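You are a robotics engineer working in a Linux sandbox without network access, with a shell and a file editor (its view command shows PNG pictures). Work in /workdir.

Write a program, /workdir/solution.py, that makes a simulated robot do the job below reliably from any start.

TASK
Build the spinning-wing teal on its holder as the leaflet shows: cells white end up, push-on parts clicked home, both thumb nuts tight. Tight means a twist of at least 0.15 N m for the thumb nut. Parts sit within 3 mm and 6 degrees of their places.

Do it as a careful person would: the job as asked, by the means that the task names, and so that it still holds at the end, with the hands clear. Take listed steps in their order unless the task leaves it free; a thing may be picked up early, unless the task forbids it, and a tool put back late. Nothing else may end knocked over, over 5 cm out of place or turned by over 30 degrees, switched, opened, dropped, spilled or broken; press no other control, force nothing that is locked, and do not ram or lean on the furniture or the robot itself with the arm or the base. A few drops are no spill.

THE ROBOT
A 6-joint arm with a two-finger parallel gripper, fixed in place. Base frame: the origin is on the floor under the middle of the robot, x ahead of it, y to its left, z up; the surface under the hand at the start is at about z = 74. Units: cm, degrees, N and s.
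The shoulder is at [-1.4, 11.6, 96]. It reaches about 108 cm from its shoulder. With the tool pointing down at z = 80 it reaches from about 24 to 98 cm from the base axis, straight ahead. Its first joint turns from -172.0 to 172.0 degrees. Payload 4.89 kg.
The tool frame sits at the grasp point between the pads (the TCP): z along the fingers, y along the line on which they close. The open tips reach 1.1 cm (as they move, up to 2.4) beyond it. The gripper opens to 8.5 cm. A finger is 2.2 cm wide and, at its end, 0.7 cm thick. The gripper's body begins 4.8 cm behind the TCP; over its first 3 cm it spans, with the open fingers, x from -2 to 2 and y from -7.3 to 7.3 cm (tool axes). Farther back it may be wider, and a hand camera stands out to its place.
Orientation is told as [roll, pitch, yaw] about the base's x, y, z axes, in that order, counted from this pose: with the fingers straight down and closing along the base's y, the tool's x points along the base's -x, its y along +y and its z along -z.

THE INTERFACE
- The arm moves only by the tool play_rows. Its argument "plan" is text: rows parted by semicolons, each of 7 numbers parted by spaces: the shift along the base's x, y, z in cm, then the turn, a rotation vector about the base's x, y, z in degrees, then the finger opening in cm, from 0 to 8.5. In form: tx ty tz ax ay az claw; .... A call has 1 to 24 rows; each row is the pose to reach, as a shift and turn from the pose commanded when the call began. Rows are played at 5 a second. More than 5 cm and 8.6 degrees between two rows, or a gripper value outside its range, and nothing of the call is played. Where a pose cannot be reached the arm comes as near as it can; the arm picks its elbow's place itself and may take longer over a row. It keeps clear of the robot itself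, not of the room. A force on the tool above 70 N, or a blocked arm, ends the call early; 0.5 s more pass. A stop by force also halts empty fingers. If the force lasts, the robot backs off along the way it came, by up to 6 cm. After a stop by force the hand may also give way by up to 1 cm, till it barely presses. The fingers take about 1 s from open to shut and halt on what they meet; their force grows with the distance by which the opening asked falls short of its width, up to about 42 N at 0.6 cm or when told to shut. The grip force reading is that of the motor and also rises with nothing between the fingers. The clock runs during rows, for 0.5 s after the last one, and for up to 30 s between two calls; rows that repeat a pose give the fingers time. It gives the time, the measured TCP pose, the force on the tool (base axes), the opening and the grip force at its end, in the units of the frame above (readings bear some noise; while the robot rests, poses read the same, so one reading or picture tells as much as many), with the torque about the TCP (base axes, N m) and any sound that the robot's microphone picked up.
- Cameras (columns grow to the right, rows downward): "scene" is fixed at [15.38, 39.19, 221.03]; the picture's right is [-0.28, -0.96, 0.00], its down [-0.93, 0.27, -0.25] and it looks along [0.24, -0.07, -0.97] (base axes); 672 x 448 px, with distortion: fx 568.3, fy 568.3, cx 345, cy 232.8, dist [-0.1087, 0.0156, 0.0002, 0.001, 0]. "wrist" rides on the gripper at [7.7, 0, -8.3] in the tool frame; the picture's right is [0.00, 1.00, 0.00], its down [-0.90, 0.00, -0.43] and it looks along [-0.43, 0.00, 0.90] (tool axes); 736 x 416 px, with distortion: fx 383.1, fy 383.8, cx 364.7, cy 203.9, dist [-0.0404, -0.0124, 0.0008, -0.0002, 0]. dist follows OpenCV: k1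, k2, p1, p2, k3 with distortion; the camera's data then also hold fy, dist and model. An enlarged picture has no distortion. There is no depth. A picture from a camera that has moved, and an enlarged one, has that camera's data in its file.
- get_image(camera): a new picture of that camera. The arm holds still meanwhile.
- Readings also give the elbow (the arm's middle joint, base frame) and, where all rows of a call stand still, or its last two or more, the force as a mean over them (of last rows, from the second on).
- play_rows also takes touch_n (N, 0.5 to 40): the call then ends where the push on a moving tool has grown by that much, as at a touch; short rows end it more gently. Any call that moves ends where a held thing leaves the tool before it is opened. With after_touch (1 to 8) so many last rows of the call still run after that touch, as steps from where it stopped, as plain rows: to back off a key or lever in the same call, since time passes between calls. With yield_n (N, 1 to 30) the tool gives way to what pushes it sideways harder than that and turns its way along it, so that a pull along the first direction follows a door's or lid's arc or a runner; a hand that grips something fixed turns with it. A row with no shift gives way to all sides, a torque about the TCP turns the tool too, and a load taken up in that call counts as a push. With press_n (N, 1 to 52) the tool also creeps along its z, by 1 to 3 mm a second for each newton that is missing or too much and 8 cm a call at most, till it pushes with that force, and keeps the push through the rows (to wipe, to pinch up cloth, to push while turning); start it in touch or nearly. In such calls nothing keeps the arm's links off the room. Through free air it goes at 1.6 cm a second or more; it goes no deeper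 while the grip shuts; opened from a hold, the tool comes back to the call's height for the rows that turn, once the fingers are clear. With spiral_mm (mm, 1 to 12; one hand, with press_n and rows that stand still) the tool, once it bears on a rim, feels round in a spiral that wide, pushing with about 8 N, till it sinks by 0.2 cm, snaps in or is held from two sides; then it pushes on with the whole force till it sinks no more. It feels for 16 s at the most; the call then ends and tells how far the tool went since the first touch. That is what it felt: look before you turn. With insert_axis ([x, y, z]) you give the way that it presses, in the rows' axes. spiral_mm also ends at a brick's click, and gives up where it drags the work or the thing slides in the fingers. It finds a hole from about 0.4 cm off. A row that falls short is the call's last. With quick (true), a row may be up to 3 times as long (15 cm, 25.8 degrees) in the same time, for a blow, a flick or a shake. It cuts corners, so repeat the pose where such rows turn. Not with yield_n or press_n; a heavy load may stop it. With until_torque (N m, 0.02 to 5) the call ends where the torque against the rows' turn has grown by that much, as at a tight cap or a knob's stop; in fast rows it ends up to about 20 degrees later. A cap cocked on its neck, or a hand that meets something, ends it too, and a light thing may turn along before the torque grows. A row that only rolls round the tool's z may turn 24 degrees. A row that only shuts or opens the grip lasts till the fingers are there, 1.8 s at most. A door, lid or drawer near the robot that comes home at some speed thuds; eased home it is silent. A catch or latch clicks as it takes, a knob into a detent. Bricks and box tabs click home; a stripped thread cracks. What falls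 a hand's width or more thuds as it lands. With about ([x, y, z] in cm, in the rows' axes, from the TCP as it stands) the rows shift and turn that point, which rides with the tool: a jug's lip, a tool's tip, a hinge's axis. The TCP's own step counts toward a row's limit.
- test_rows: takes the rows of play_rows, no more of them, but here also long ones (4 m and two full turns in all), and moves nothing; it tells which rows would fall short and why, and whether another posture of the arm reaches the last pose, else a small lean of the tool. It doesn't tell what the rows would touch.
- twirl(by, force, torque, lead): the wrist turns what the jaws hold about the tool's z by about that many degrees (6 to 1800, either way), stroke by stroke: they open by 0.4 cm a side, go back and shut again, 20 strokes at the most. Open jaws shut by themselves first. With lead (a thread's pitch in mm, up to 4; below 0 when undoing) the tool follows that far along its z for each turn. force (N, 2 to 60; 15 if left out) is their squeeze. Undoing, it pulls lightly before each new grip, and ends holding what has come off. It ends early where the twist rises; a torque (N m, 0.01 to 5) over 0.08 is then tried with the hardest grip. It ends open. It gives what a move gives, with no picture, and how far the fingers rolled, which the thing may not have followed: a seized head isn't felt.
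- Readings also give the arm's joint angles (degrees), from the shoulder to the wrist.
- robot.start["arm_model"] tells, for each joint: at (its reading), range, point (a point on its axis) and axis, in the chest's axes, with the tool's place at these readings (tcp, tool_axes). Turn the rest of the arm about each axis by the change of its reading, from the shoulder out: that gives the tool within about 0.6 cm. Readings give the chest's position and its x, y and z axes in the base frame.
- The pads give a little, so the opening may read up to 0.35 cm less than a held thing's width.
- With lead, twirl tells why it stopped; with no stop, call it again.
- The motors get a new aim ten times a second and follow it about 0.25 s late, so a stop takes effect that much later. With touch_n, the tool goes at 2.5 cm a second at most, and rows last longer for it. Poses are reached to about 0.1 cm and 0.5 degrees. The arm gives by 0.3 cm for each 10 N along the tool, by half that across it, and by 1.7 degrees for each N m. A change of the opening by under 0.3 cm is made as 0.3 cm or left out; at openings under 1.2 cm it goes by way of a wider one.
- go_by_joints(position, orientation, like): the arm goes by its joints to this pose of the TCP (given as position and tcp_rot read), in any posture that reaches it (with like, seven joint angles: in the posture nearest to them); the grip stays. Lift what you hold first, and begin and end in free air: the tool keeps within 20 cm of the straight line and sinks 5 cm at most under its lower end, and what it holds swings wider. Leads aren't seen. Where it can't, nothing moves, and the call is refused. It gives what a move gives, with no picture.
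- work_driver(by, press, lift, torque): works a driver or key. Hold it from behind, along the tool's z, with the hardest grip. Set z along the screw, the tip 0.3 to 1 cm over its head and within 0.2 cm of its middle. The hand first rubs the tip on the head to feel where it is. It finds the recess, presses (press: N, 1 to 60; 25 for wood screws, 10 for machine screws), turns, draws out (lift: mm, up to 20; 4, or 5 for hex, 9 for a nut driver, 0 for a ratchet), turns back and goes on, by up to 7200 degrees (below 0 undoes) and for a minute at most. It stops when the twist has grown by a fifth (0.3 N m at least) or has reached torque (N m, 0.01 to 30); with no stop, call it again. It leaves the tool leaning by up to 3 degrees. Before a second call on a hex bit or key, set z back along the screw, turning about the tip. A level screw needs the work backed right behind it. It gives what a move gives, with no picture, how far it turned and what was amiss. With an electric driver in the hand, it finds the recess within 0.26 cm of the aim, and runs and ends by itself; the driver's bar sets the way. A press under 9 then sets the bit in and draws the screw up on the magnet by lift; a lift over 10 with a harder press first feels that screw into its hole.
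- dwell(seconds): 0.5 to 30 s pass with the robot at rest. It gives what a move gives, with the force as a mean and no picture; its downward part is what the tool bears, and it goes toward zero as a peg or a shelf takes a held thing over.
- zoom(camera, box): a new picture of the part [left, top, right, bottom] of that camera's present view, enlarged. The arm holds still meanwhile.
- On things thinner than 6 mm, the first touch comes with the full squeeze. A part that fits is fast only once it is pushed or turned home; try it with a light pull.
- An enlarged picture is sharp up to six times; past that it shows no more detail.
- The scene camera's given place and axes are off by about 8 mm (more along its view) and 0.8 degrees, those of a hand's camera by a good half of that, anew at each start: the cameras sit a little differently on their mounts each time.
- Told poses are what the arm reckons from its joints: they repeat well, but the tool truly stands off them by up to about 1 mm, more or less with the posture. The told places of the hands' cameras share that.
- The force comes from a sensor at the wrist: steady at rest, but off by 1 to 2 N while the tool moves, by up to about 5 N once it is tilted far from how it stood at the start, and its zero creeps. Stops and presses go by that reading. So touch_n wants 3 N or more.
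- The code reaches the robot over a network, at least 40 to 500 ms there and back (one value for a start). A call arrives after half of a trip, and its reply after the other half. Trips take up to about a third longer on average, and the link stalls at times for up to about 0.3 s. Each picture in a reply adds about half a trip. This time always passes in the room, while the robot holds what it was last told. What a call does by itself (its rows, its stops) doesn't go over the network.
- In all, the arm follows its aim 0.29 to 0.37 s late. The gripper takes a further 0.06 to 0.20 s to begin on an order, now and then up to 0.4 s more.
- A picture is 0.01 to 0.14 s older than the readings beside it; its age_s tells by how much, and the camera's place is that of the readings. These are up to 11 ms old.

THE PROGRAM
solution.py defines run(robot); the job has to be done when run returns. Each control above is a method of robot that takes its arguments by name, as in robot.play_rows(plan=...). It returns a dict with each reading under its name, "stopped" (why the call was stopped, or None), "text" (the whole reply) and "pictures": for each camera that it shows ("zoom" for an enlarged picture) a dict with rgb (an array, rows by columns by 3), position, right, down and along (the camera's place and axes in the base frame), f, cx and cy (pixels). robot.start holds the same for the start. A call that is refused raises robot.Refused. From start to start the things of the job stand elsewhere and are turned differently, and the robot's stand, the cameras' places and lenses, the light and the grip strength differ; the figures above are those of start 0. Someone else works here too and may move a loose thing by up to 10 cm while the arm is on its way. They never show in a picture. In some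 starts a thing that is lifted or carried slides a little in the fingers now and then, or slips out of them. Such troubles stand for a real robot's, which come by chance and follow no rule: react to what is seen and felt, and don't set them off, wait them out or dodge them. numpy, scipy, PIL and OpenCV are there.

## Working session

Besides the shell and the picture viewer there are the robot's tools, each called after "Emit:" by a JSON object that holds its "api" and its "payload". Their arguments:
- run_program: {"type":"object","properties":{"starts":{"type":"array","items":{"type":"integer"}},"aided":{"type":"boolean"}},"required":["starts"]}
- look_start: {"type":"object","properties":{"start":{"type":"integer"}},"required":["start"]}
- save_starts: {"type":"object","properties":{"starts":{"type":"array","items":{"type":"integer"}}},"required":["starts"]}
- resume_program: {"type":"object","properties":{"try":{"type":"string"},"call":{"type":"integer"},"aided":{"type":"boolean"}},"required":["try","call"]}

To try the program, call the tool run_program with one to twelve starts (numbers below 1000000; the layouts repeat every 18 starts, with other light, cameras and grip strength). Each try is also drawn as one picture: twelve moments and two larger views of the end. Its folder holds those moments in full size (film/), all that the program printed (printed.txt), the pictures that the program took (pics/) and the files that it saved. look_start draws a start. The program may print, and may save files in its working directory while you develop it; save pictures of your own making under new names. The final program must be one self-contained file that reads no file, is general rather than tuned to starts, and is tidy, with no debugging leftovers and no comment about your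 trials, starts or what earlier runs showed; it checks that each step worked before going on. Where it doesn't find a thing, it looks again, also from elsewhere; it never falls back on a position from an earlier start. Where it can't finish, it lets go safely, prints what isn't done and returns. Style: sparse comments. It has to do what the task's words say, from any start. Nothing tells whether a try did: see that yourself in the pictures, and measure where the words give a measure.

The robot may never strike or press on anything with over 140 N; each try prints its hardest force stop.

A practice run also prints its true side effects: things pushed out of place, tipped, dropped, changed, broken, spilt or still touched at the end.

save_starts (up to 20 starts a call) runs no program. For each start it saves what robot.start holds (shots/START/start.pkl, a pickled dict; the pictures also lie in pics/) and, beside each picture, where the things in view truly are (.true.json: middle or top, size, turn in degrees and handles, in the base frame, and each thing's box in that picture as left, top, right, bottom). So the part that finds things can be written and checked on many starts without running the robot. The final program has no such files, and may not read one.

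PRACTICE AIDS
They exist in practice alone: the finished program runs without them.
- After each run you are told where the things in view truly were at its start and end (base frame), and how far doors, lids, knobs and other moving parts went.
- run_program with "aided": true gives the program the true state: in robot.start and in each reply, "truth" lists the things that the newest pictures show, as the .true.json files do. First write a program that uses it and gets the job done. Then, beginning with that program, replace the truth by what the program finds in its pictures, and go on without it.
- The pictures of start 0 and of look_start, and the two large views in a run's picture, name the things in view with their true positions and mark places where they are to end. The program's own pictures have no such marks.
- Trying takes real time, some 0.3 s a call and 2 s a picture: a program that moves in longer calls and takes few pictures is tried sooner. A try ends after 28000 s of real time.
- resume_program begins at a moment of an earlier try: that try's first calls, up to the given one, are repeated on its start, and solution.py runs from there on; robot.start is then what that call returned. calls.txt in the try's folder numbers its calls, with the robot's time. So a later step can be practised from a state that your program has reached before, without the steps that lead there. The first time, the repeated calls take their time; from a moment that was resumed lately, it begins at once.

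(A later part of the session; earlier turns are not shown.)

```bash
cd /workdir; cat dev/geo.py dev/parts.py
```

```text
from collections import namedtuple
from functools import cached_property, lru_cache
from itertools import islice

import numpy as np
import cv2
from scipy.interpolate import CubicSpline
from scipy.spatial import ConvexHull
from scipy.spatial.transform import Rotation

UP = np.array([0.0, 0.0, 1.0])
TABLE = 74.0
Solid = namedtuple('Solid', 'planes points middle radius paint')


class Trouble(Exception):
    """A step did not work out."""


def unit(v):
    v = np.asarray(v, float)
    return v / np.maximum(np.linalg.norm(v, axis=-1, keepdims=True), 1e-12)


def shift(x=0.0, y=0.0, z=0.0):
    T = np.eye(4)
    T[:3, 3] = x, y, z
    return T


def turn(axis, deg):
    T = np.eye(4)
    axis = np.eye(3)['xyz'.index(axis)] if isinstance(axis, str) else unit(axis)
    T[:3, :3] = Rotation.from_rotvec(axis * deg, degrees=True).as_matrix()
    return T


def twist(v):
    T = shift(*v[:3])
    T[:3, :3] = Rotation.from_rotvec(v[3:]).as_matrix()
    return T


def inv(T):
    return np.linalg.inv(T)


def apply(T, P):
    return np.asarray(P, float) @ T[:3, :3].T + T[:3, 3]


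def rotvec(T):
    return Rotation.from_matrix(T[:3, :3]).as_rotvec(degrees=True)


def heading(v):
    return np.degrees(np.arctan2(v[1], v[0]))


def wrap(deg):
    return (deg + 180.0) % 360.0 - 180.0


def ring(x, y, z, r, n=20):
    a = 2 * np.pi * np.arange(n) / n
    return np.column_stack([x + r * np.cos(a), y + r * np.sin(a), np.full(n, float(z))])


def rect(x0, x1, y0, y1, z):
    return np.array([(x0, y0, z), (x1, y0, z), (x1, y1, z), (x0, y1, z)], float)


def mirrored(half, z):
    """A closed outline from its half on the +y side."""
    pts = list(half) + [(x, -y) for x, y in reversed(half) if y != 0]
    return np.array([(x, y, z) for x, y in pts], float)


def box(x0, x1, y0, y1, z0, z1, c=0.0):
    if c == 0:
        return np.vstack([rect(x0, x1, y0, y1, z0), rect(x0, x1, y0, y1, z1)])
    return np.vstack([box(x0, x1, y0 + c, y1 - c, z0 + c, z1 - c), box(x0 + c, x1 - c, y0, y1, z0 + c, z1 - c),
                      box(x0 + c, x1 - c, y0 + c, y1 - c, z0, z1)])


def lathe(x, y, *profile):
    """A round solid from (z, radius) pairs."""
    return np.vstack([ring(x, y, z, r) for z, r in profile])


class Shape:
    """A part as convex solids, with the edges and colours that it shows."""

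    def __init__(self):
        self.vertices, self.edges, self.solids, self.patches = np.zeros((0, 3)), [], [], []
        self.samples = {}

    def solid(self, pts, paint=None, edges=True, crease=35.0, floor=-np.inf):
        hull = ConvexHull(pts)
        planes, middle = hull.equations, (pts.min(0) + pts.max(0)) / 2
        self.solids.append(Solid(np.unique(planes.round(6), axis=0), pts, middle,
                                 np.linalg.norm(pts - middle, axis=1).max(), paint))
        base, self.vertices = len(self.vertices), np.vstack([self.vertices, pts])
        for f, others in enumerate(hull.neighbors if edges else []):
            for k, g in enumerate(others):
                bend = planes[f, :3] @ planes[g, :3]
                i, j = np.delete(hull.simplices[f], k)
                if f < g and bend < 0.9999 and max(pts[i, 2], pts[j, 2]) > floor:
                    self.edges.append((base + i, base + j, *planes[f, :3], *planes[g, :3],
                                       bend > np.cos(np.radians(crease))))
        return self

    def line(self, pts, normal=UP, closed=True):
        base, self.vertices = len(self.vertices), np.vstack([self.vertices, pts])
        for i in range(len(pts) - (not closed)):
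            self.edges.append((base + i, base + (i + 1) % len(pts), *normal, *normal, False))
        return self

    def patch(self, pts, paint, normal=UP):
        self.patches.append((pts, paint, np.array(normal)))
        return self

    @cached_property
    def middle(self):
        return (self.vertices.min(0) + self.vertices.max(0)) / 2

    @cached_property
    def paints(self):
        return sorted({s.paint for s in self.solids if s.paint} | {p[1] for p in self.patches if p[1]})

    @cached_property
    def skin(self):
        """Points along all edges of the solids."""
        out = []
        for solid in self.solids:
            faces = ConvexHull(solid.points).simplices
            out.append(solid.points)
            for a, b in solid.points[np.unique(np.sort(np.vstack([faces[:, :2], faces[:, 1:], faces[:, ::2]])), axis=0)]:
                out.append(np.linspace(a, b, int(np.linalg.norm(b - a) / max(0.35, solid.radius / 8)) + 2)[1:-1])
        P = np.vstack(out)
        return P[np.unique((P / 0.25).round(), axis=0, return_index=True)[1]]

    @cached_property
    def radius(self):
        return np.linalg.norm(self.vertices - self.middle, axis=1).max()

    def within(self, P, margin):
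        P = P[np.linalg.norm(P - self.middle, axis=1) < self.radius + margin]
        for planes, _, middle, radius, _ in self.solids if len(P) else ():
            near = P[np.linalg.norm(P - middle, axis=1) < radius + margin]
            if ((near @ planes[:, :3].T + planes[:, 3]).max(1) < margin).any():
                return True
        return False

    def sampled(self, step):
        if step not in self.samples:
            E = np.array(self.edges, float)
            ends = E[:, :2].astype(int)
            length = np.linalg.norm(self.vertices[ends[:, 1]] - self.vertices[ends[:, 0]], axis=1)
            count = np.maximum(1, np.round(length / step)).astype(int)
            e = np.repeat(np.arange(len(E)), count)
            t = np.concatenate([(np.arange(n) + 0.5) / n for n in count])
            self.samples[step] = (ends[e], t[:, None], E[e, 2:5], E[e, 5:8], E[e, 8] > 0,
                                  np.minimum(1.0, length / count / step)[e])
        return self.samples[step]

    def hides(self, eye, P, margin=-0.02):
        hidden = np.zeros(len(P), bool)
        sight = unit(P - eye)
        for planes, _, middle, radius, _ in self.solids:
            k = np.flatnonzero(np.linalg.norm(np.cross(sight, middle - eye), axis=1) < radius + abs(margin))
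            a = P[k] @ planes[:, :3].T + planes[:, 3] - margin
            b = planes[:, :3] @ eye + planes[:, 3] - margin
            with np.errstate(divide='ignore', invalid='ignore'):
                s = a / (a - b)
            enter = np.where((a > 0) & (b <= 0), s, 0).max(1)
            leave = np.where((a <= 0) & (b > 0), s, 1).min(1)
            hidden[k] |= (enter < leave) & ~((a > 0) & (b > 0)).any(1)
        return hidden

    def visible(self, eye, step):
        """Points, directions and weights of the edges that show from eye, with their sample numbers."""
        ends, t, n1, n2, smooth, weight = self.sampled(step)
        a, b = self.vertices[ends[:, 0]], self.vertices[ends[:, 1]]
        P = a + t * (b - a)
        sight = unit(eye - P)
        f1, f2 = (sight * n1).sum(1), (sight * n2).sum(1)
        k = np.flatnonzero(np.where(smooth, f1 * f2 < 0, np.maximum(f1, f2) > 0.1))
        k = k[~self.hides(eye, P[k])]
        return P[k], unit(b - a)[k], weight[k], k


def collides(shape, pose, others, margin):
    """Whether the shape comes within margin of any of the other shapes, given with their poses."""
    for other, at in others:
        T = inv(at) @ pose
        if np.linalg.norm(apply(T, shape.middle) - other.middle) < shape.radius + other.radius + margin:
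            if other.within(apply(T, shape.skin), margin) or shape.within(apply(inv(T), other.skin), margin):
                return True
    return False


def lowest(shape, pose):
    return (shape.vertices @ pose[2, :3]).min() + pose[2, 3]


class View:
    """A picture without distortion, with the pose of the tool that carried the camera."""

    def __init__(self, pic, tool, mount, blockers=()):
        self.rgb, self.f, self.centre = pic['rgb'], pic['f'], np.array([pic['cx'], pic['cy']])
        self.tool, self.mount, self.blockers = tool, mount, list(blockers)
        self.size = np.array(self.rgb.shape[1::-1])
        self.tone = cv2.GaussianBlur(np.sqrt(self.rgb.astype(np.float32) / 255 + 0.02), (0, 0), 0.9)

    @property
    def camera(self):
        return self.tool @ self.mount

    def project(self, P):
        Q = apply(inv(self.camera), P)
        return self.f * Q[..., :2] / np.maximum(Q[..., 2:], 0.5) + self.centre

    def on_plane(self, uv, z):
        uv = np.asarray(uv, float)
        C = self.camera
        ray = np.concatenate([(uv - self.centre) / self.f, np.ones(uv.shape[:-1] + (1,))], -1) @ C[:3, :3].T
        return C[:3, 3] + ray * (z - C[2, 3]) / np.minimum(ray[..., 2:], -1e-3)

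    def at(self, image, P):
        """The image's values where these points show, and 0 for those out of view."""
        uv = np.clip(np.rint(self.project(P)), -1, self.size).astype(int) + 1
        return np.pad(image, 1)[uv[..., 1], uv[..., 0]]

    def grain(self, blur):
        """Each pixel's edge direction as a complex number of twice its angle and of size 0 to 1."""
        slope = cv2.Sobel(self.tone, -1, 1, 0) + 1j * cv2.Sobel(self.tone, -1, 0, 1)
        square = (slope ** 2).sum(2)
        x, y, size = (cv2.GaussianBlur(k, (0, 0), max(blur, 0.5)) for k in (square.real, square.imag, abs(square)))
        return (x + 1j * y) / (size + 0.02 / max(blur, 1))

    def outline(self, shape, pose, step):
        """The shape's edge points in view: own frame, pixel, normal in the picture, weight, pixels per cm."""
        eye = self.camera[:3, 3]
        P, D, w, k = shape.visible(apply(inv(pose), eye), step)
        W = apply(pose, P)
        uv = self.project(W)
        scale = self.f / np.linalg.norm(W - eye, axis=1)
        d = (self.project(apply(pose, P + 0.01 * D)) - uv) * 100
        ok = ((uv > 5) & (uv < self.size - 6)).all(1) & (np.linalg.norm(d, axis=1) > 0.25 * scale)
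        for other, at in self.blockers:
            if other is not shape:
                ok[ok] = ~other.hides(apply(inv(at), eye), apply(inv(at), W[ok]), 0.05)
        return P[ok], uv[ok], unit(d[ok])[:, ::-1] * [1, -1], w[ok], scale[ok], k[ok]

    def edges_near(self, uv, normal, reach):
        """For each point, the offset along its normal (pixels) and the strength of the likeliest edge."""
        n = int(np.ceil(reach)) + 2
        offs = np.arange(-n, n + 1, dtype=float)
        along = normal[:, ::-1] * [1, -1]
        profile = 0
        for side in (-2, 0, 2):
            xy = ((uv + side * along)[:, None] + offs[:, None] * normal[:, None]).astype(np.float32)
            profile = profile + cv2.remap(self.tone, xy[..., 0], xy[..., 1], cv2.INTER_LINEAR,
                                          borderMode=cv2.BORDER_REPLICATE) / 3
        g = np.linalg.norm(profile[:, 2:] - profile[:, :-2], axis=2)
        mid, offs = g[:, 1:-1], offs[2:-2]
        peak = (mid >= g[:, :-2]) & (mid >= g[:, 2:])
        best = (peak * np.minimum(mid, 0.15) * np.exp(-(offs / reach) ** 2)).argmax(1)
        i = np.arange(len(uv))
        lo, top, hi = g[i, best], g[i, best + 1], g[i, best + 2]
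        sub = np.clip(0.5 * (hi - lo) / np.maximum(2 * top - lo - hi, 1e-6), -0.5, 0.5)
        return offs[best] + sub, top * peak[i, best]


def hull_line(radii, z, x0=0.0, stretch=2.4, n=64):
    """A smooth symmetric outline from radii at even angles, nose to tail."""
    a = np.linspace(0, np.pi, len(radii))
    t = np.linspace(-np.pi, np.pi, n, endpoint=False)
    r = CubicSpline(a, radii, bc_type='clamped')(abs(t))
    return np.column_stack([x0 + stretch * r * np.cos(t), r * np.sin(t), np.full(n, float(z))])
from geo import *

HULL = (5.53, 5.76, 6.09, 5.93, 5.516, 5.5, 5.678, 5.79, 5.715)


def holder_shape():
    s = Shape().solid(box(-7.5, 7.5, -4, 4, 0, 0.35), 'olive', floor=0.2)
    s.solid(box(-4.46, 5.38, -2.11, 2.11, 3.42, 4), 'olive')
    s.solid(box(0.8, 3.2, -1.2, 1.2, 0.4, 3.4), edges=False)
    for x, y, z in rect(-6.495, 6.495, -3, 3, 0.55):
        s.line(ring(x, y, z, 0.41))
    s.solid(np.vstack([box(1.2, 2.8, -0.8, 0.8, 4, 4.67), rect(1.372, 2.628, -0.628, 0.628, 4.96)]), crease=25, floor=4.1)
    return s.line(ring(-3, 0, 4.9, 0.255)).patch(rect(1.3, 2.7, -0.7, 0.7, 4.96), 'pale')


def belly_shape():
    s, rim = Shape(), hull_line(HULL, 3.98)
    for a, b in ((2, 16), (18, 47), (49, 63)):
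        s.line(rim[a:b], closed=False)
    for g in (1, -1):
        for line in ([(5.38, 0), (5.38, 1.79), (3.59, 3.585), (2.24, 3.585), (2.24, 5.4)],
                     [(-8.59, 0), (-8.59, 1.79), (-6.8, 3.585), (0.55, 3.585), (0.55, 5.4)],
                     [(-9.02, 0), (-9.02, 1.36), (-13.1, 1.36)]):
            s.line(np.array([(x, g * y, 3.98) for x, y in line]), closed=False)
        for wall in ([(-9, 1.3), (-6.8, 3.6), (0.5, 3.6), (0.5, 5.5), (-9, 4.3)],
                     [(2.25, 3.6), (3.6, 3.6), (7, 0.2), (7, 5.2), (2.25, 5.5)],
                     [(-9, 1.4), (-9, 4.3), (-13.2, 1.4)]):
            s.solid(np.array([(x, g * y, z) for x, y in wall for z in (0.5, 3.98)]), edges=False)
        s.solid(lathe(-5.9, g * 2.5, (1.4, 0.3), (5.3, 0.3), (5.6, 0.155)), crease=50, floor=2)
    s.solid(box(5.4, 12.5, -3.5, 3.5, 0.5, 3.98), edges=False).solid(box(-9, -8.6, -2, 2, 0.5, 3.98), edges=False)
    s.solid(np.vstack([hull_line(HULL, 1.38, n=24) * [0.85, 0.85, 1], hull_line(HULL, 0, n=24) * [0.5, 0.5, 1]]), edges=False)
    for x, foot, top in ((6.6, 4, 8.87), (-10, 3.05, 7.69)):
        s.solid(lathe(x, 0, (foot, 0.27), (top - 0.15, 0.27), (top, 0.195)), crease=30, floor=foot + 0.1)
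    for x0, x1, y, z in ((-0.23, 4.57, 1.49, 2.25), (-2.77, -1.39, 1.53, 2.2)):
        s.line(rect(x0, x1, -y, y, z)).line(rect(x0 - 0.26, x1 + 0.26, -y - 0.26, y + 0.26, z))
    for x in (-4.8, -7):
        s.line(ring(x, 0, 2.98, 0.886)).line(ring(x, 0, 2.98, 1.1))
    cavity = mirrored([(5.38, 1.79), (3.59, 3.585), (-6.8, 3.585), (-8.59, 1.79)], 3.98)
    return s.patch(rim, 'pale').patch(cavity, 'dark').patch(rect(-13.2, -9, -1.36, 1.36, 3.98), None)


def back_shape():
    rim = hull_line(HULL, 0)[:31:-1]
    height = CubicSpline([-13.7, -12, -9, -5, 0, 5, 9, 12, 13.3], [0.8, 2.83, 4.18, 4.81, 4.96, 4.77, 4.05, 2.69, 1.02])

    def arc(x, top):
        h = float(height(x))
        a = np.linspace(0, np.arcsin(min(1, top / h) ** 1.2), 9)
        y, z = np.interp(x, rim[:, 0], rim[:, 1]) * np.cos(a) ** (1 / 1.2), h * np.sin(a) ** (1 / 1.2)
        return np.column_stack([np.full(18, x), np.r_[y, -y[::-1]], np.r_[z, z[::-1]]])

    s = Shape()
    for xs, top in (((-13.5, -13, -12.3, -11.3, -10, -8.5), 2.4), ((-8.5, -7, -5, -2.5, 0, 2.5, 5), 9),
                    ((5, 6.8, 8.5), 3.59), ((8.5, 10, 11.3, 12.3, 12.9), 1.78)):
        s.solid(np.vstack([arc(x, top) for x in xs]), 'brown', crease=40)
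    for x in (5.98, 6.8):
        band = arc(x, 3.59)
        s.line(band[:9], unit((0, 1, 0.6)), closed=False).line(band[9:], unit((0, -1, 0.6)), closed=False)
    s.line(ring(6.6, 0, 3.59, 0.35)).line(ring(-10, 0, 2.4, 0.35))
    s.solid(np.vstack([box(9.9, 10.88, -0.49, 0.49, 1.8, 3.02), rect(9.98, 10.8, -0.41, 0.41, 3.14)]), crease=25, floor=1.9)
    ends, middle = [(3.16, 0.84), (-5.11, 0.76)], [(2.4, 1.11), (-3.14, 1.11)]
    return s.solid(np.vstack([mirrored(ends + middle, 4.3), mirrored(ends, 4.62), mirrored(middle, 6.2)]),
                   'brown', crease=25, floor=4.4)


def motor_shape():
    s = Shape().solid(box(-1.49, 3.1, -1.39, 1.39, 0, 1.3), 'dark').solid(box(-1.4, 1.4, -1.4, 1.4, 1.3, 4.4, 0.2), 'red')
    s.solid(lathe(2.25, 0, (1.3, 0.81), (3.86, 0.81), (3.98, 0.7)), floor=1.4).patch(ring(2.25, 0, 3.98, 0.7), 'pale')
    for g in (1, -1):
        axle = shift(0, 0, 2.61) @ turn('x', -90 * g)
        s.solid(apply(axle, lathe(0, 0, (1.4, 0.395), (4.31, 0.395))))
        s.solid(apply(axle, lathe(0, 0, (4.31, 0.686), (6.19, 0.686))), 'yellow')
        s.line(apply(axle, ring(0, 0, 6.19, 0.294)), (0, g, 0))
    return s


def receiver_shape():
    return Shape().solid(box(-0.6, 0.6, -1.4, 1.4, 0, 4.6, 0.07), 'orange')


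def cell_shape():
    s = Shape().solid(lathe(0, 0, (0, 0.81), (2.42, 0.81)), 'blue').solid(lathe(0, 0, (2.42, 0.828), (3.28, 0.828)), 'white')
    return s.solid(lathe(0, 0, (3.28, 0.3), (3.43, 0.3)), 'white', floor=3.3)


def bridge_shape():
    half = [(1.8, 1.2), (0.7, 3.095), (-0.7, 3.095), (-1.8, 1.2)]
    s = Shape().solid(np.vstack([mirrored(half, 0), mirrored(half, 1.11)]), 'yellow', crease=20)
    for y in (2.5, -2.5):
        s.line(ring(0, y, 1.11, 0.336)).line(ring(0, y, 0, 0.336), -UP)
    return s


def tail_shape():
    half = [(0.9, 1.305), (-4.42, 1.305), (-5.41, 0.87), (-5.8, 0.3)]
    s = Shape().solid(np.vstack([mirrored(half, 0), mirrored(half, 0.9)]), 'dark')
    return s.line(ring(0, 0, 0.9, 0.348)).line(ring(0, 0, 0, 0.348), -UP)


def nut_shape():
    s = Shape().solid(lathe(0, 0, (0.41, 1.21), (1.51, 1.21)), 'black').solid(lathe(0, 0, (0, 0.7), (0.41, 0.7)), 'black')
    return s.line(ring(0, 0, 1.51, 0.33)).line(ring(0, 0, 0, 0.33), -UP)


def head_shape():
    ball = lathe(0, 0, *[(np.sin(a), np.cos(a)) for a in np.radians(np.linspace(-82, 82, 14))])[:, [0, 2, 1]]
    s = Shape().solid(ball * [2.597, 1.75, 1.872] + [0.873, 0, 3.408], 'rust')
    s.solid(np.vstack([ring(0, 0, 0, 1.595, 24), ring(0.352, 0, 3, 1.451, 24)]), 'rust')
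    s.solid(np.array([(x, g * y, z) for x, y, top in ((2.8, 0.656, 3.677), (6.03, 0.526, 2.648))
                      for g in (1, -1) for z in (2.33, top)]), 'dark')
    for g in (1, -1):
        s.line(apply(shift(1.767, g * 1.55, 3.96) @ turn('x', 90), ring(0, 0, 0, 0.275, 10)), (0, g, 0))
    return s.line(rect(-0.55, 0.55, -0.55, 0.55, 0), -UP)


def wing_shape():
    s = Shape().solid(box(-3.8, 0, -0.7, 0.7, -0.7, 0.7, 0.15), 'black')
    s.solid(apply(turn('y', 90), lathe(0, 0, (0, 0.255), (1.2, 0.255), (1.5, 0.12))))
    half = [(-2.62, 1.19), (-5.5, 3.4), (-11, 3.8), (-15.5, 2.39), (-17.17, 0)]
    s.solid(np.vstack([mirrored(half, 0.16), mirrored(half, -0.16)]), 'brown')
    green = rect(-10.51, -6, -1.41, 1.41, 0.17)
    return s.line(green).patch(green, 'green')


def leaflet_shape():
    return Shape().solid(np.vstack([rect(0, 19.3, -21.5, 21.5, 0), rect(9.4, 9.9, -21.5, 21.5, 26.5)]))


def tip_reach(gap):
    """How far the finger tips stand beyond the TCP at this opening."""
    return np.sqrt(5.715 ** 2 - (gap / 2 - 0.6) ** 2) - 3.295


@lru_cache(maxsize=64)
def hand_shape(gap):
    s, tip, inner = Shape(), tip_reach(gap) + 0.04, gap / 2 + 0.012
    side = [(1.095, tip - 3.74)] + [(0.61 + 0.485 * np.cos(a), tip - 0.485 + 0.485 * np.sin(a))
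                                    for a in np.linspace(0, np.pi / 2, 5)]
    for g in (1, -1):
        s.solid(np.array([(m * x, g * (inner + t), z) for x, z in side for m in (1, -1) for t in (0, 0.66)]))
        s.solid(box(-0.7, 0.7, g * (inner + 0.6), g * (inner + 1.55), tip - 4, tip - 0.7), edges=False)
        s.solid(np.vstack([rect(-1.4, 1.4, g * inner, g * (inner + 2), tip - 3.7),
                           rect(-1.4, 1.4, g * (inner + 2), g * (inner + 3.6), tip - 4.6),
                           rect(-2, 2, g * 0.6, g * 7.3, -7.5)]), edges=False)
    return s


def body_shape():
    """The gripper behind its fingers, the camera and the wrist."""
    s = Shape().solid(box(-2, 2, -7.3, 7.3, -9.5, -4.8)).solid(lathe(0, 0, (-7.5, 3.9), (-15, 4.2), (-30, 5.5)))
    side = [(6.5, -8.8), (8.9, -7.6), (10, -10), (7.7, -11.2), (3, -15), (3, -13)]
    return s.solid(np.array([(x, y, z) for x, z in side for y in (-4.7, 4.7)]))
```

```bash
cd /workdir; cat dev/see.py dev/kinds.py dev/arm.py
```

```text
from parts import *

# Ranges of lightness, red to green and blue to green, as log ratios to the table's own colour.
COLOURS = {
    'table': ((-0.5, 0.15), (-0.04, 0.04), (-0.09, 0.03)),
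    'pale': ((-0.4, 0.8), (-0.16, 0.07), (0.06, 0.3)),
    'paper': ((-0.9, 0.4), (-0.06, 0.09), (0.045, 0.25)),
    'white': ((-0.2, 0.9), (-0.18, 0.06), (0.055, 0.36)),
    'blue': ((-2.4, -0.4), (-1.2, -0.12), (0.28, 1.2)),
    'black': ((-2.8, -0.75), (-0.1, 0.12), (-0.3, 0.26)),
    'dark': ((-2.8, -0.55), (-0.1, 0.18), (-0.45, 0.26)),
    'brown': ((-1.5, -0.35), (0.01, 0.17), (-0.3, 0.1)),
    'rust': ((-1.7, -0.55), (0.38, 0.8), (-0.95, -0.12)),
    'red': ((-1.1, -0.05), (0.6, 1.4), (-0.6, 0.2)),
    'orange': ((-0.9, 0.1), (0.3, 0.66), (-1.5, -0.18)),
    'yellow': ((-1.1, 0.2), (0.0, 0.26), (-1.8, -0.38)),
    'green': ((-0.8, 0.0), (-1.2, -0.33), (-0.35, 0.05)),
    'olive': ((-1.9, -0.35), (-0.36, -0.09), (-0.6, 0.02)),
}
ROUGH, FINE = (0.7, 0.45, 0.3, 0.2, 0.12), (0.2, 0.12, 0.08, 0.05, 0.05)
Item = namedtuple('Item', 'shape pose slack carried', defaults=[False])


def first(pair):
    return pair[0]


def radians(slack):
    return np.r_[slack[:3], np.radians(slack[3:])]


def measure(view, shape, pose, reach):
    """Edge points, how far (cm) the picture's edges lie from them, the way that tells, and how clear they are."""
    step = np.clip(0.8 * reach, 0.1, 0.3) * (1.6 if np.ptp(shape.vertices, axis=0).max() > 12 else 1)
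    P, uv, normal, weight, scale, _ = view.outline(shape, pose, step)
    if len(P) == 0:
        return P, weight, P, weight, weight, reach
    reach = max(reach, 1.8 / np.median(scale))
    offset, strength = view.edges_near(uv, normal, reach * np.median(scale))
    W, C = apply(pose, P), view.camera
    depth = (W - C[:3, 3]) @ C[:3, 2]
    way = np.column_stack([normal, -((uv - view.centre) * normal).sum(1) / view.f]) @ C[:3, :3].T
    return W, offset * depth / view.f, way, weight, np.clip((strength - 0.012) / 0.04, 0, 1), reach


def adjust(items, views, reaches, mount_slack=None):
    """Moves the items, and the camera's mount if it has slack, till their edges lie on those in the views.

    A slack tells how far a pose may be off, in cm and degrees, in base axes or, for carried items, tool axes.
    Returns the poses, the share of each item's edges that was found, and the mount."""
    slack = np.concatenate([radians(i.slack) for i in items] + [radians(mount_slack or [1e-4] * 6)])
    pivots = [shift(*apply(i.pose, i.shape.middle)) for i in items]
    x, mount = np.zeros(len(slack)), views[0].mount
    poses, scores = [i.pose for i in items], []
    for reach in reaches:
        rows, scores = [], []
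        for n, (item, pose) in enumerate(zip(items, poses)):
            found = total = 0.0
            for view in views:
                frame = view.tool if item.carried else np.eye(4)
                W, d, way, weight, clear, width = measure(view, item.shape, frame @ pose, reach)
                J, C = np.zeros((len(W), len(x))), view.camera
                a, b = way @ frame[:3, :3], way @ C[:3, :3]
                lever = apply(inv(frame), W) - apply(pose, item.shape.middle)
                J[:, 6 * n:6 * n + 6] = np.hstack([a, np.cross(lever, a)])
                J[:, -6:] = -np.hstack([b, np.cross(apply(inv(C), W), b)])
                trust = weight * clear * 25 / (25 + weight.sum()) / (width / 3) ** 2
                rows.append((J, d, trust, np.full(len(d), width / 2.5)))
                found, total = found + weight @ (clear * (abs(d) < 0.6 * width)), total + weight.sum()
            scores.append(found / (total + 3))
        J, d, trust, width = (np.concatenate(c) for c in zip(*rows))
        step = np.zeros(len(x))
        for soft in (2.0, 1.4, 1.0, 1.0):
            w = trust / (1 + ((d - J @ step) / (soft * width)) ** 2) ** 2
            step = np.linalg.solve(J.T @ (w[:, None] * J) + np.diag(slack ** -2), J.T @ (w * d) - x / slack ** 2)
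        x += step
        poses = [c @ twist(x[6 * n:6 * n + 6]) @ inv(c) @ i.pose for n, (i, c) in enumerate(zip(items, pivots))]
        for view in views if mount_slack else []:
            view.mount = mount @ twist(x[-6:])
    return poses, scores, views[0].mount


def fit(shape, pose, views, slack, reaches=FINE, carried=False):
    poses, scores, _ = adjust([Item(shape, pose, slack, carried)], views, reaches)
    return poses[0], scores[0]


def scan(shape, pose, view, spans, carried=False):
    """The pose, on a grid of these spans (cm, degrees) round the given one, that best meets the view's edges."""
    frame = view.tool if carried else np.eye(4)
    P, uv, normal, weight, scale, _ = view.outline(shape, frame @ pose, 0.2)
    if len(P) < 10:
        return pose
    keep = np.random.default_rng(0).choice(len(P), 220, p=weight / weight.sum())
    middle = apply(pose, shape.middle)
    P, normal, spans = apply(pose, P[keep]) - middle, normal[keep] @ [1, 1j], radians(spans)
    sizes = spans * np.repeat([1, np.linalg.norm(P, axis=1).mean()], 3)
    grain = max(0.02, 0.8 / np.median(scale), (np.prod(2 * sizes[sizes > 0]) / 6000) ** (1 / (sizes > 0).sum()))
    grid = np.stack(np.meshgrid(*[np.linspace(-s, s, 2 * int(k / grain + 0.5) + 1) * (k > grain / 2)
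                                  for s, k in zip(spans, sizes)]), -1).reshape(-1, 6)
    moved = P @ Rotation.from_rotvec(grid[:, 3:]).as_matrix().transpose(0, 2, 1) + grid[:, None, :3] + middle
    met = view.at(view.grain(0.35 * grain * np.median(scale)), apply(frame, moved)) @ np.conj(normal) ** 2
    return shift(*middle) @ twist(grid[met.real.argmax()]) @ shift(*-middle) @ pose


def fill(canvas, uv, value):
    corners = cv2.convexHull(np.round(np.clip(uv, -4000, 4000) * 8).astype(np.int32))
    cv2.fillConvexPoly(canvas, corners, value, shift=3)


class Colours:
    """Where each colour shows in a wide view, less what the hand and known things cover."""

    def __init__(self, view, middle):
        self.view, self.free = view, np.ones(view.rgb.shape[:2], np.float32)
        self.cover(*view.blockers[0], 5)
        x = np.log(cv2.GaussianBlur(view.rgb.astype(np.float32), (0, 0), 0.8) + 12)
        x = np.dstack([x.mean(2), x[..., 0] - x[..., 1], x[..., 2] - x[..., 1]])
        v, u = (k.ravel() for k in np.mgrid[2:view.size[1]:6, 2:view.size[0]:6])
        away = np.linalg.norm((view.on_plane(np.column_stack([u, v]), TABLE)[:, :2] - middle) / [1, 2.4], axis=1)
        away[self.free[v, u] == 0] = np.inf
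        table = x[v, u][away <= max(19.0, np.percentile(away, 15))]
        table = table[table[:, 0] > np.median(table[:, 0]) - 0.2]
        self.logs, self.maps = x - np.median(table, axis=0), {}

    def __getitem__(self, paint):
        if paint not in self.maps:
            low, high = np.array(COLOURS[paint], np.float32).T
            outside = np.maximum(low - self.logs, self.logs - high) / np.float32([0.15, 0.03, 0.03])
            self.maps[paint] = np.clip(1 - outside, 0, 1).prod(2)
        return self.maps[paint] * self.free

    def cover(self, shape, pose, margin=1):
        mask = np.zeros(self.free.shape, np.uint8)
        for solid in shape.solids:
            fill(mask, self.view.project(apply(pose, solid.points)), 1)
        self.free[cv2.dilate(mask, np.ones((2 * margin + 1,) * 2, np.uint8)) > 0] = 0

    def scale(self, p):
        return self.view.f / np.linalg.norm(p - self.view.camera[:3, 3])

    def spots(self, paint, radius, count):
        """The pixels where a patch of this paint and about this radius stands out most."""
        r = radius * self.scale(self.view.on_plane(self.view.centre, TABLE))
        shows = self[paint]
        level = cv2.GaussianBlur(shows, (0, 0), 0.6 * r) - 0.8 * cv2.blur(shows, (int(4 * r),) * 2)
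        v, u = np.nonzero((level == cv2.dilate(level, np.ones((int(2 * r) + 1,) * 2, np.uint8))) & (level > 0.12))
        return np.column_stack([u, v])[np.argsort(-level[v, u])[:count]]

    def match(self, shape, pose, reach, maps):
        """Slides the shape's painted likeness over the view; the best score, and the pose that gives it."""
        view, eye = self.view, apply(inv(pose), self.view.camera[:3, 3])
        layers = [(s.points, s.paint) for s in sorted(shape.solids, key=lambda s: -np.linalg.norm(s.middle - eye))]
        layers += [(pts, paint) for pts, paint, normal in shape.patches if (eye - pts[0]) @ normal > 0]
        layers = [(view.project(apply(pose, pts)), paint) for pts, paint in layers]
        painted = np.vstack([uv for uv, paint in layers if paint])
        middle = apply(pose, shape.middle)
        scale = self.scale(middle)
        rim, reach = int(0.5 * scale) + 2, int(reach * scale) + 1
        low, high = np.floor(painted.min(0)).astype(int) - rim, np.ceil(painted.max(0)).astype(int) + rim
        if (high - low).max() > 1200:
            return 0.0, pose
        names, labels = [None] + shape.paints, np.zeros((high - low)[::-1], np.uint8)
        for uv, paint in layers:
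            fill(labels, uv - low, names.index(paint) + 1)
        around = (cv2.dilate(np.uint8(labels > 1), np.ones((2 * rim - 1,) * 2, np.uint8)) > 0) & (labels == 0)

        def mean(image, mask):
            window = cv2.warpAffine(image, np.float32([[1, 0, reach - low[0]], [0, 1, reach - low[1]]]),
                                    tuple(int(k) for k in high - low + 2 * reach), flags=cv2.INTER_NEAREST)
            return cv2.matchTemplate(window, np.float32(mask), cv2.TM_CCORR) / max(mask.sum(), 1)

        areas = np.array([(labels == k + 2).sum() for k in range(len(shape.paints))])
        level = sum(w * mean(maps[paint], labels == k + 2)
                    for k, (paint, w) in enumerate(zip(shape.paints, areas ** 0.5 / max(1, (areas ** 0.5).sum()))))
        level = level - 0.6 * mean(maps[shape.paints[areas.argmax()]], around)
        _, score, _, at = cv2.minMaxLoc(level)
        return score, shift(*view.on_plane(view.project(middle) + at - reach, middle[2]) - middle) @ pose


def resting(shape, attitude, x=0.0, y=0.0):
    """The pose of the shape on the table, turned and lifted by attitude, with its middle over x, y."""
    middle, low = apply(attitude, shape.middle), (shape.vertices @ attitude[2, :3]).min()
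    return shift(x - middle[0], y - middle[1], TABLE - low) @ attitude


def spun(shape, pose, yaw):
    about = shift(*apply(pose, shape.middle))
    return about @ turn('z', yaw) @ inv(about) @ pose


def candidates(kind, colours, rests):
    """Likely poses of this kind of part in one view, with their scores."""
    shape, out = kind.shape, []
    maps = {paint: colours[paint] for paint in shape.paints}
    for paint, uv in [(paint, uv) for paint in kind.marks for uv in colours.spots(paint, kind.spot, 5)]:
        marks = [s.middle for s in shape.solids if s.paint == paint] + [p[0].mean(0) for p in shape.patches if p[1] == paint]
        for rest in rests:
            tried = []
            for yaw in [0] if kind.round and abs(rest[2, 2]) > 0.9 else range(0, 360, 15):
                pose = resting(shape, turn('z', yaw) @ rest)
                mark = apply(pose, np.mean(marks, axis=0))
                pose = shift(*colours.view.on_plane(uv, mark[2]) - mark) @ pose
                tried.append(colours.match(shape, pose, 0.7 * kind.spot + 0.6, maps))
            out.append(max(tried, key=first))
    return [t for t in out if t[0] > 0.3]


def search(kind, colours, rests):
    """A score from 0 to 1 for the best pose of this kind of part in the views, and that pose."""
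    shape, best = kind.shape, (0.0, None)
    found = sorted(((*t, c) for c in colours for t in candidates(kind, c, rests)), key=first, reverse=True)
    for rough, start, c in found[:6]:
        maps = {paint: c[paint] for paint in shape.paints}
        for end in (0, 180) if rough > 0.85 * best[0] else ():
            score, pose = c.match(shape, spun(shape, start, end), 1.5, maps)
            if score > 0.75 * rough:
                span = 0.3 * kind.spot + 0.3
                pose = scan(shape, pose, c.view, (span, span, 0, 0, 0, 14))
                pose, edges = fit(shape, pose, [c.view], kind.slack, ROUGH[2:])
                score = max(0.0, c.match(shape, pose, 0.1, maps)[0])
                best = max(best, (score ** 0.35 * edges ** 0.65, pose), key=first)
    return best


def find_leaflet(colours, holder):
    """The pose of the leaflet's foot, where paper meets table somewhere behind the holder."""
    sheet = [(0.36 * z, y, z) for y in np.linspace(-20.5, 20.5, 22) for z in (0.3, 0.9)]
    sheet += [(0.36 * z, y, z) for y in (-20.5, 20.5) for z in range(2, 8)]
    beside = [(x, y, 0) for y in np.linspace(-20.5, 20.5, 22) for x in (-0.5, -1.1)]
    beside += [(0.36 * z, y, z) for y in (-23, 23) for z in range(2, 8)]
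    grid = np.stack(np.meshgrid(np.arange(10, 32, 0.5), np.arange(-20, 20, 1.0), 0), -1).reshape(-1, 3) + holder[:3, 3]
    best = (0.0, None)
    for yaw in range(-16, 17, 2):
        P = apply(turn('z', yaw), sheet + beside) + grid[:, None]
        shows = sum(c.view.at(c['paper'] - 0.5 * c.free, P) for c in colours)
        level = np.clip(shows, -0.5, 0.5) @ np.repeat([1, -1], len(sheet)) / len(sheet)
        best = max(best, (level.max(), shift(*grid[level.argmax()]) @ turn('z', yaw)), key=first)
    return best
from see import *

# A hold is a place to pinch a part: the point between the pads, the line on which they close,
# the width there, the room to leave on each side, and how far the tips may go past the point.
Hold = namedtuple('Hold', 'point across width room depths')
Grip = namedtuple('Grip', 'tool width room cost')
X, Y = np.eye(3)[:2]
UPRIGHT, OVER = shift(), turn('x', 180)
ON_X, ON_Y = [turn('y', 90), turn('y', -90)], [turn('x', 90), turn('x', -90)]
FLAT, LEANING = (1.5, 1.5, 0.07, 0.3, 0.3, 20), (1.5, 1.5, 0.15, 4, 4, 20)


class Kind:
    """What is known of one kind of part.

    marks and spot: the colours that show it up, and their patches' radius. rests: the ways it can lie, of which
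    the first `usual` are looked for first. alike: turns that leave it the same. lean: how far the tool may
    lean when it puts the part in."""

    def __init__(self, name, shape, marks, spot, rests, holds=(), usual=1, alike=(), lean=0, slack=FLAT):
        self.name, self.shape, self.marks, self.spot, self.rests, self.holds = name, shape, marks.split(), spot, rests, holds
        self.usual, self.alike, self.lean, self.slack = rests[:usual], [UPRIGHT, *alike], lean, slack
        self.round = len(alike) > 4

    def grip(self, hold, angle, flip, depth, side=0.0):
        """The tool's pose in the part's frame; at angle 0 it comes from above."""
        y = -np.array(hold.across) * flip
        z = apply(turn(hold.across, angle), -UP if abs(y[2]) < 0.5 else -X)
        tool = shift(*hold.point)
        tool[:3, :3] = np.column_stack([np.cross(y, z), y, z])
        cost = 8 * abs(side) + 12 * (hold.depths[0] - depth) + 25 * self.holds.index(hold)
        return Grip(tool @ shift(side, 0, depth - tip_reach(hold.width)), hold.width, hold.room, cost)

    @cached_property
    def grips(self):
        return [self.grip(hold, angle, flip, depth, side) for hold in self.holds for angle in range(0, 360, 9)
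                for flip in (1, -1) for depth in hold.depths for side in (0, 0.6, -0.6)]

    @cached_property
    def final_grips(self):
        hold = self.holds[0]
        return [self.grip(hold, angle, flip, hold.depths[0] - 0.011 * abs(angle))
                for angle in range(-self.lean, self.lean + 1, 5) for flip in (1, -1)]


ROUND = [turn('z', a) for a in range(15, 360, 15)]
HALF = [turn('z', 180)]
KINDS = {k.name: k for k in (
    Kind('holder', holder_shape(), 'olive', 4.0, [UPRIGHT]),
    Kind('wing', wing_shape(), 'green', 1.6, [shift(0, 0, 1.3)], [Hold((-1.4, 0, 0), (0, 1, 0), 1.4, 0.5, (0.55,))]),
    Kind('belly', belly_shape(), 'dark', 4.0, [UPRIGHT], [Hold((1.4, 0, 1.9), (0, 1, 0), 3.5, 0.25, (0.36,))], lean=20),
    Kind('back', back_shape(), 'brown', 5.0, [UPRIGHT], [Hold((-0.3, 0, 5.7), (0, 1, 0), 2.22, 0.7, (0.62,))], lean=30),
    Kind('motor', motor_shape(), 'red', 1.5, [UPRIGHT, *ON_X],
         [Hold((0, 0, 3.8), (0, 1, 0), 2.8, 0.6, (0.6, 0.35))], lean=10),
    Kind('head', head_shape(), 'rust', 2.0, [*ON_Y, UPRIGHT],
         [Hold((0.87, 0, 3.4), (0, 1, 0), 3.4, 0.7, (0.9,)), Hold((2.15, 0, 2.9), (1, 0, 0), 7.75, 0.37, (1.0, 0.6))],
         usual=2, slack=LEANING),
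    Kind('receiver', receiver_shape(), 'orange', 1.6, [ON_X[0], UPRIGHT, ON_Y[0]],
         [Hold((0, 0, 3.6), (0, 1, 0), 2.8, 0.6, (0.9, 0.45, 0.25)), Hold((0, 0, 3.4), (1, 0, 0), 1.2, 0.6, (0.9, 0.45))],
         alike=[*HALF, *(shift(0, 0, 4.6) @ turn(axis, 180) for axis in 'xy')]),
    Kind('bridge', bridge_shape(), 'yellow', 2.0, [UPRIGHT, OVER, *ON_X],
         [Hold((0, 0, 0.6), (0, 1, 0), 6.19, 0.5, (0.42, 0.25))], alike=HALF),
    Kind('cell', cell_shape(), 'white blue', 0.9, [UPRIGHT, ON_X[0], OVER],
         [Hold((0, 0, 2.85), (0, 1, 0), 1.65, 0.5, (0.6, 0.35)), Hold((0, 0, 1.7), (0, 1, 0), 1.62, 0.5, (0.9, 0.45))],
         alike=ROUND),
    Kind('tail', tail_shape(), 'dark', 1.8, [UPRIGHT, OVER, *ON_Y],
         [Hold((-2.2, 0, 0.55), (0, 1, 0), 2.61, 0.5, (0.25,))]),
    Kind('nut', nut_shape(), 'black', 1.3, [UPRIGHT, OVER, ON_X[0]],
         [Hold((0, 0, 0.96), (0, 1, 0), 2.4, 0.5, (0.5, 0.3))], alike=ROUND),
)}
from parts import *

DOWN = turn('y', 180)
MOUNT = shift(7.7, 0, -8.3) @ turn('y', -25.5) @ turn('z', 90)
WRIST_LIMIT = 171.0


def between(A, B, t):
    T = twist(np.r_[0, 0, 0, np.radians(rotvec(B @ inv(A))) * t]) @ A
    T[:3, 3] = A[:3, 3] + t * (B[:3, 3] - A[:3, 3])
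    return T


def apart(A, B):
    return np.linalg.norm(A[:3, 3] - B[:3, 3]), np.linalg.norm(rotvec(B @ inv(A)))


def raised(T, dz):
    return shift(0, 0, dz) @ T


class Arm:
    def __init__(self, robot):
        self.robot, start = robot, robot.start
        model = start['arm_model']
        point, axis = np.array(model['point']), np.array(model['axis'])
        self.base = point[0] @ np.array(start['chest axes']) + start['chest position']
        flat = point - np.outer(point @ axis[1], axis[1])
        self.stretch = np.linalg.norm(flat[3] - flat[1]) + np.linalg.norm(flat[4] - flat[3])
        self.offset = (point[6] - point[0]) @ axis[1]
        self.elbow_link = abs((point[6] - point[5]) @ axis[5])
        self.length = (np.array(model['tcp']) - point[5]) @ axis[6]
        self.mount, self.biases, self.clicks = MOUNT.copy(), [], 0
        self.read(start)
        self.aim, self.claw = self.pose.copy(), min(8.5, self.gap)
        self.lens = start['pictures']['wrist']

    def read(self, reply):
        self.reply = reply
        self.pose = shift(*reply['position'])
        self.pose[:3, :3] = Rotation.from_euler('xyz', reply['tcp_rot'], degrees=True).as_matrix() @ DOWN[:3, :3]
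        self.gap, self.force = reply['finger_gap'], np.array(reply['contact_force'])
        self.torque = np.array(reply['ft_torque'])
        self.clicks += sum(str(reply.get('heard')).count(sound) for sound in ('snap', 'click'))
        return reply

    def wrist(self, p, z):
        """For the tool at p, pointing along z: the wrist's centre and the axis of the arm's plane."""
        centre = p - self.length * z
        x, y = centre[:2] - self.base[:2]
        a = np.arctan2(y, x) - np.arcsin(min(1.0, self.offset / np.hypot(x, y)))
        return centre, np.array([-np.sin(a), np.cos(a), 0])

    def posture(self, T):
        """The span from shoulder to wrist, the last joint's angle and the forearm's end."""
        z, y = T[:3, 2], T[:3, 1]
        centre, normal = self.wrist(T[:3, 3], z)
        end = centre + self.elbow_link * unit(np.cross(normal, z)) - self.offset * normal
        roll = np.degrees(np.arctan2(np.cross(normal, y) @ z, normal @ y))
        return np.linalg.norm(end - self.base), roll, end

    def reaches(self, T):
        span, roll, end = self.posture(T)
        outward = (end - self.base)[:2] @ (T[:2, 3] - self.base[:2]) > 0
        return outward and 15.0 < span < self.stretch - 0.8 and abs(roll) < WRIST_LIMIT

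    def rolled(self, p, z, roll):
        normal = self.wrist(p, z)[1]
        y = turn(z, roll)[:3, :3] @ unit(normal - (normal @ z) * z)
        T = shift(*p)
        T[:3, :3] = np.column_stack([np.cross(y, z), y, z])
        return T

    def drawn_in(self, T):
        """T, moved towards the base until it is well within reach."""
        for _ in range(40):
            extra = self.posture(T)[0] - (self.stretch - 0.8)
            if extra <= 0:
                break
            T = shift(*-max(extra, 0.1) * unit(T[:2, 3] - self.base[:2])) @ T
        return T

    def play(self, poses, claws=None, **options):
        """Plays the poses as rows; True if they all ran."""
        claws = [self.claw] * len(poses) if claws is None else claws
        while poses:
            n = min(24, len(poses))
            turns = [rotvec(T @ inv(self.aim)) for T in poses[:n]]
            n = next((i for i, v in enumerate(turns) if np.linalg.norm(v) > 170), n)
            rows = [(*(T[:3, 3] - self.aim[:3, 3]), *v, c) for T, v, c in zip(poses[:n], turns, claws)]
            self.read(self.robot.play_rows(plan=';'.join(' '.join(f'{x:.4f}' for x in r) for r in rows), **options))
            self.claw = claws[n - 1]
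            if self.reply['stopped'] or {'press_n', 'yield_n'} & set(options):
                self.aim = self.pose.copy()
                return not self.reply['stopped']
            self.aim, poses, claws = poses[n - 1].copy(), poses[n:], claws[n:]
            if apart(self.aim, self.pose)[0] > 2.0:
                self.aim = self.pose.copy()
                return False
        return True

    def steps(self, A, B, step, angle=7.0):
        d, a = apart(A, B)
        n = max(1, int(np.ceil(max(d / step, a / angle))))
        return [between(A, B, (i + 1) / n) for i in range(n)]

    def line(self, T, step=2.0, rest=1, **options):
        return self.play(self.steps(self.aim, T, step) + [T] * rest, **options)

    def route(self, T, height):
        """Up, round the base with the last joint kept in its range, and down to T."""
        A, B = (self.drawn_in(raised(E, max(0.0, height - E[2, 3]))) for E in (self.aim, T))
        ra, rb = A[:3, 3] - self.base, B[:3, 3] - self.base
        a, b = (np.array([np.hypot(*r[:2]), heading(r), r[2], self.posture(E)[1], *E[:3, 2]]) for r, E in ((ra, A), (rb, B)))
        n = int(max(apart(A, B)[0] / 3, abs(b[3] - a[3]) / 6, apart(A, B)[1] / 6)) + 1
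        path = [self.aim, A]
        for v in np.linspace(a, b, n + 1)[1:]:
            p = self.base + apply(turn('z', v[1]), [v[0], 0, v[2]])
            path.append(self.drawn_in(self.rolled(p, unit(v[4:]), v[3])))
        return path + [T]

    def follow(self, path, claw=None, step=4.0):
        if claw is not None:
            self.claw = claw
        poses = [E for A, B in zip(path, path[1:]) if max(apart(A, B)) > 1e-3 for E in self.steps(A, B, step, 8.3)]
        if not self.play(poses + [path[-1]] * 2):
            raise Trouble('the arm was stopped on its way: ' + str(self.reply['stopped']))

    def jaws(self, claw):
        self.play([self.aim] * 3, [float(np.clip(claw, 0, 8.5))] * 3)

    def look(self, points=None, most=4.0):
        """A picture from the hand's camera, enlarged round these points."""
        size = np.array(self.lens['rgb'].shape[1::-1], float)
        low, high = np.zeros(2), size
        if points is not None:
            Q = apply(inv(self.pose @ self.mount), points)
            uv = self.lens['f'] * Q[:, :2] / np.maximum(Q[:, 2:], 1.0) + [self.lens['cx'], self.lens['cy']]
            uv = np.clip(uv, 0, size)
            span = size * np.clip(((np.ptp(uv, axis=0) + 24) / size).max(), 1 / most, 1)
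            low = np.clip((uv.min(0) + uv.max(0) - span) / 2, 0, size - span)
            high = low + span
        pic = self.robot.zoom(camera='wrist', box=[int(round(x)) for x in (*low, *high)])['pictures']['zoom']
        told = shift(*pic['position'])
        told[:3, :3] = Rotation.from_matrix(np.column_stack([pic['right'], pic['down'], pic['along']])).as_matrix()
        tool = told @ inv(MOUNT)
        if len(self.biases) < 10:
            self.biases.append(tool[:3, 3] - self.pose[:3, 3])
        tool[:3, 3] -= np.median(self.biases, axis=0)
        return View(pic, tool, self.mount, [(hand_shape(self.gap), tool)])

    def facing(self, target, distance, yaw, lean):
        """The tool pose that puts the camera this far from target, its view leaning from the vertical."""
        T = turn('z', yaw) @ turn('y', 25.5 - lean) @ DOWN
        camera = T @ MOUNT
        T[:3, 3] = np.asarray(target) - distance * camera[:3, 2] - camera[:3, 3]
        return T
```

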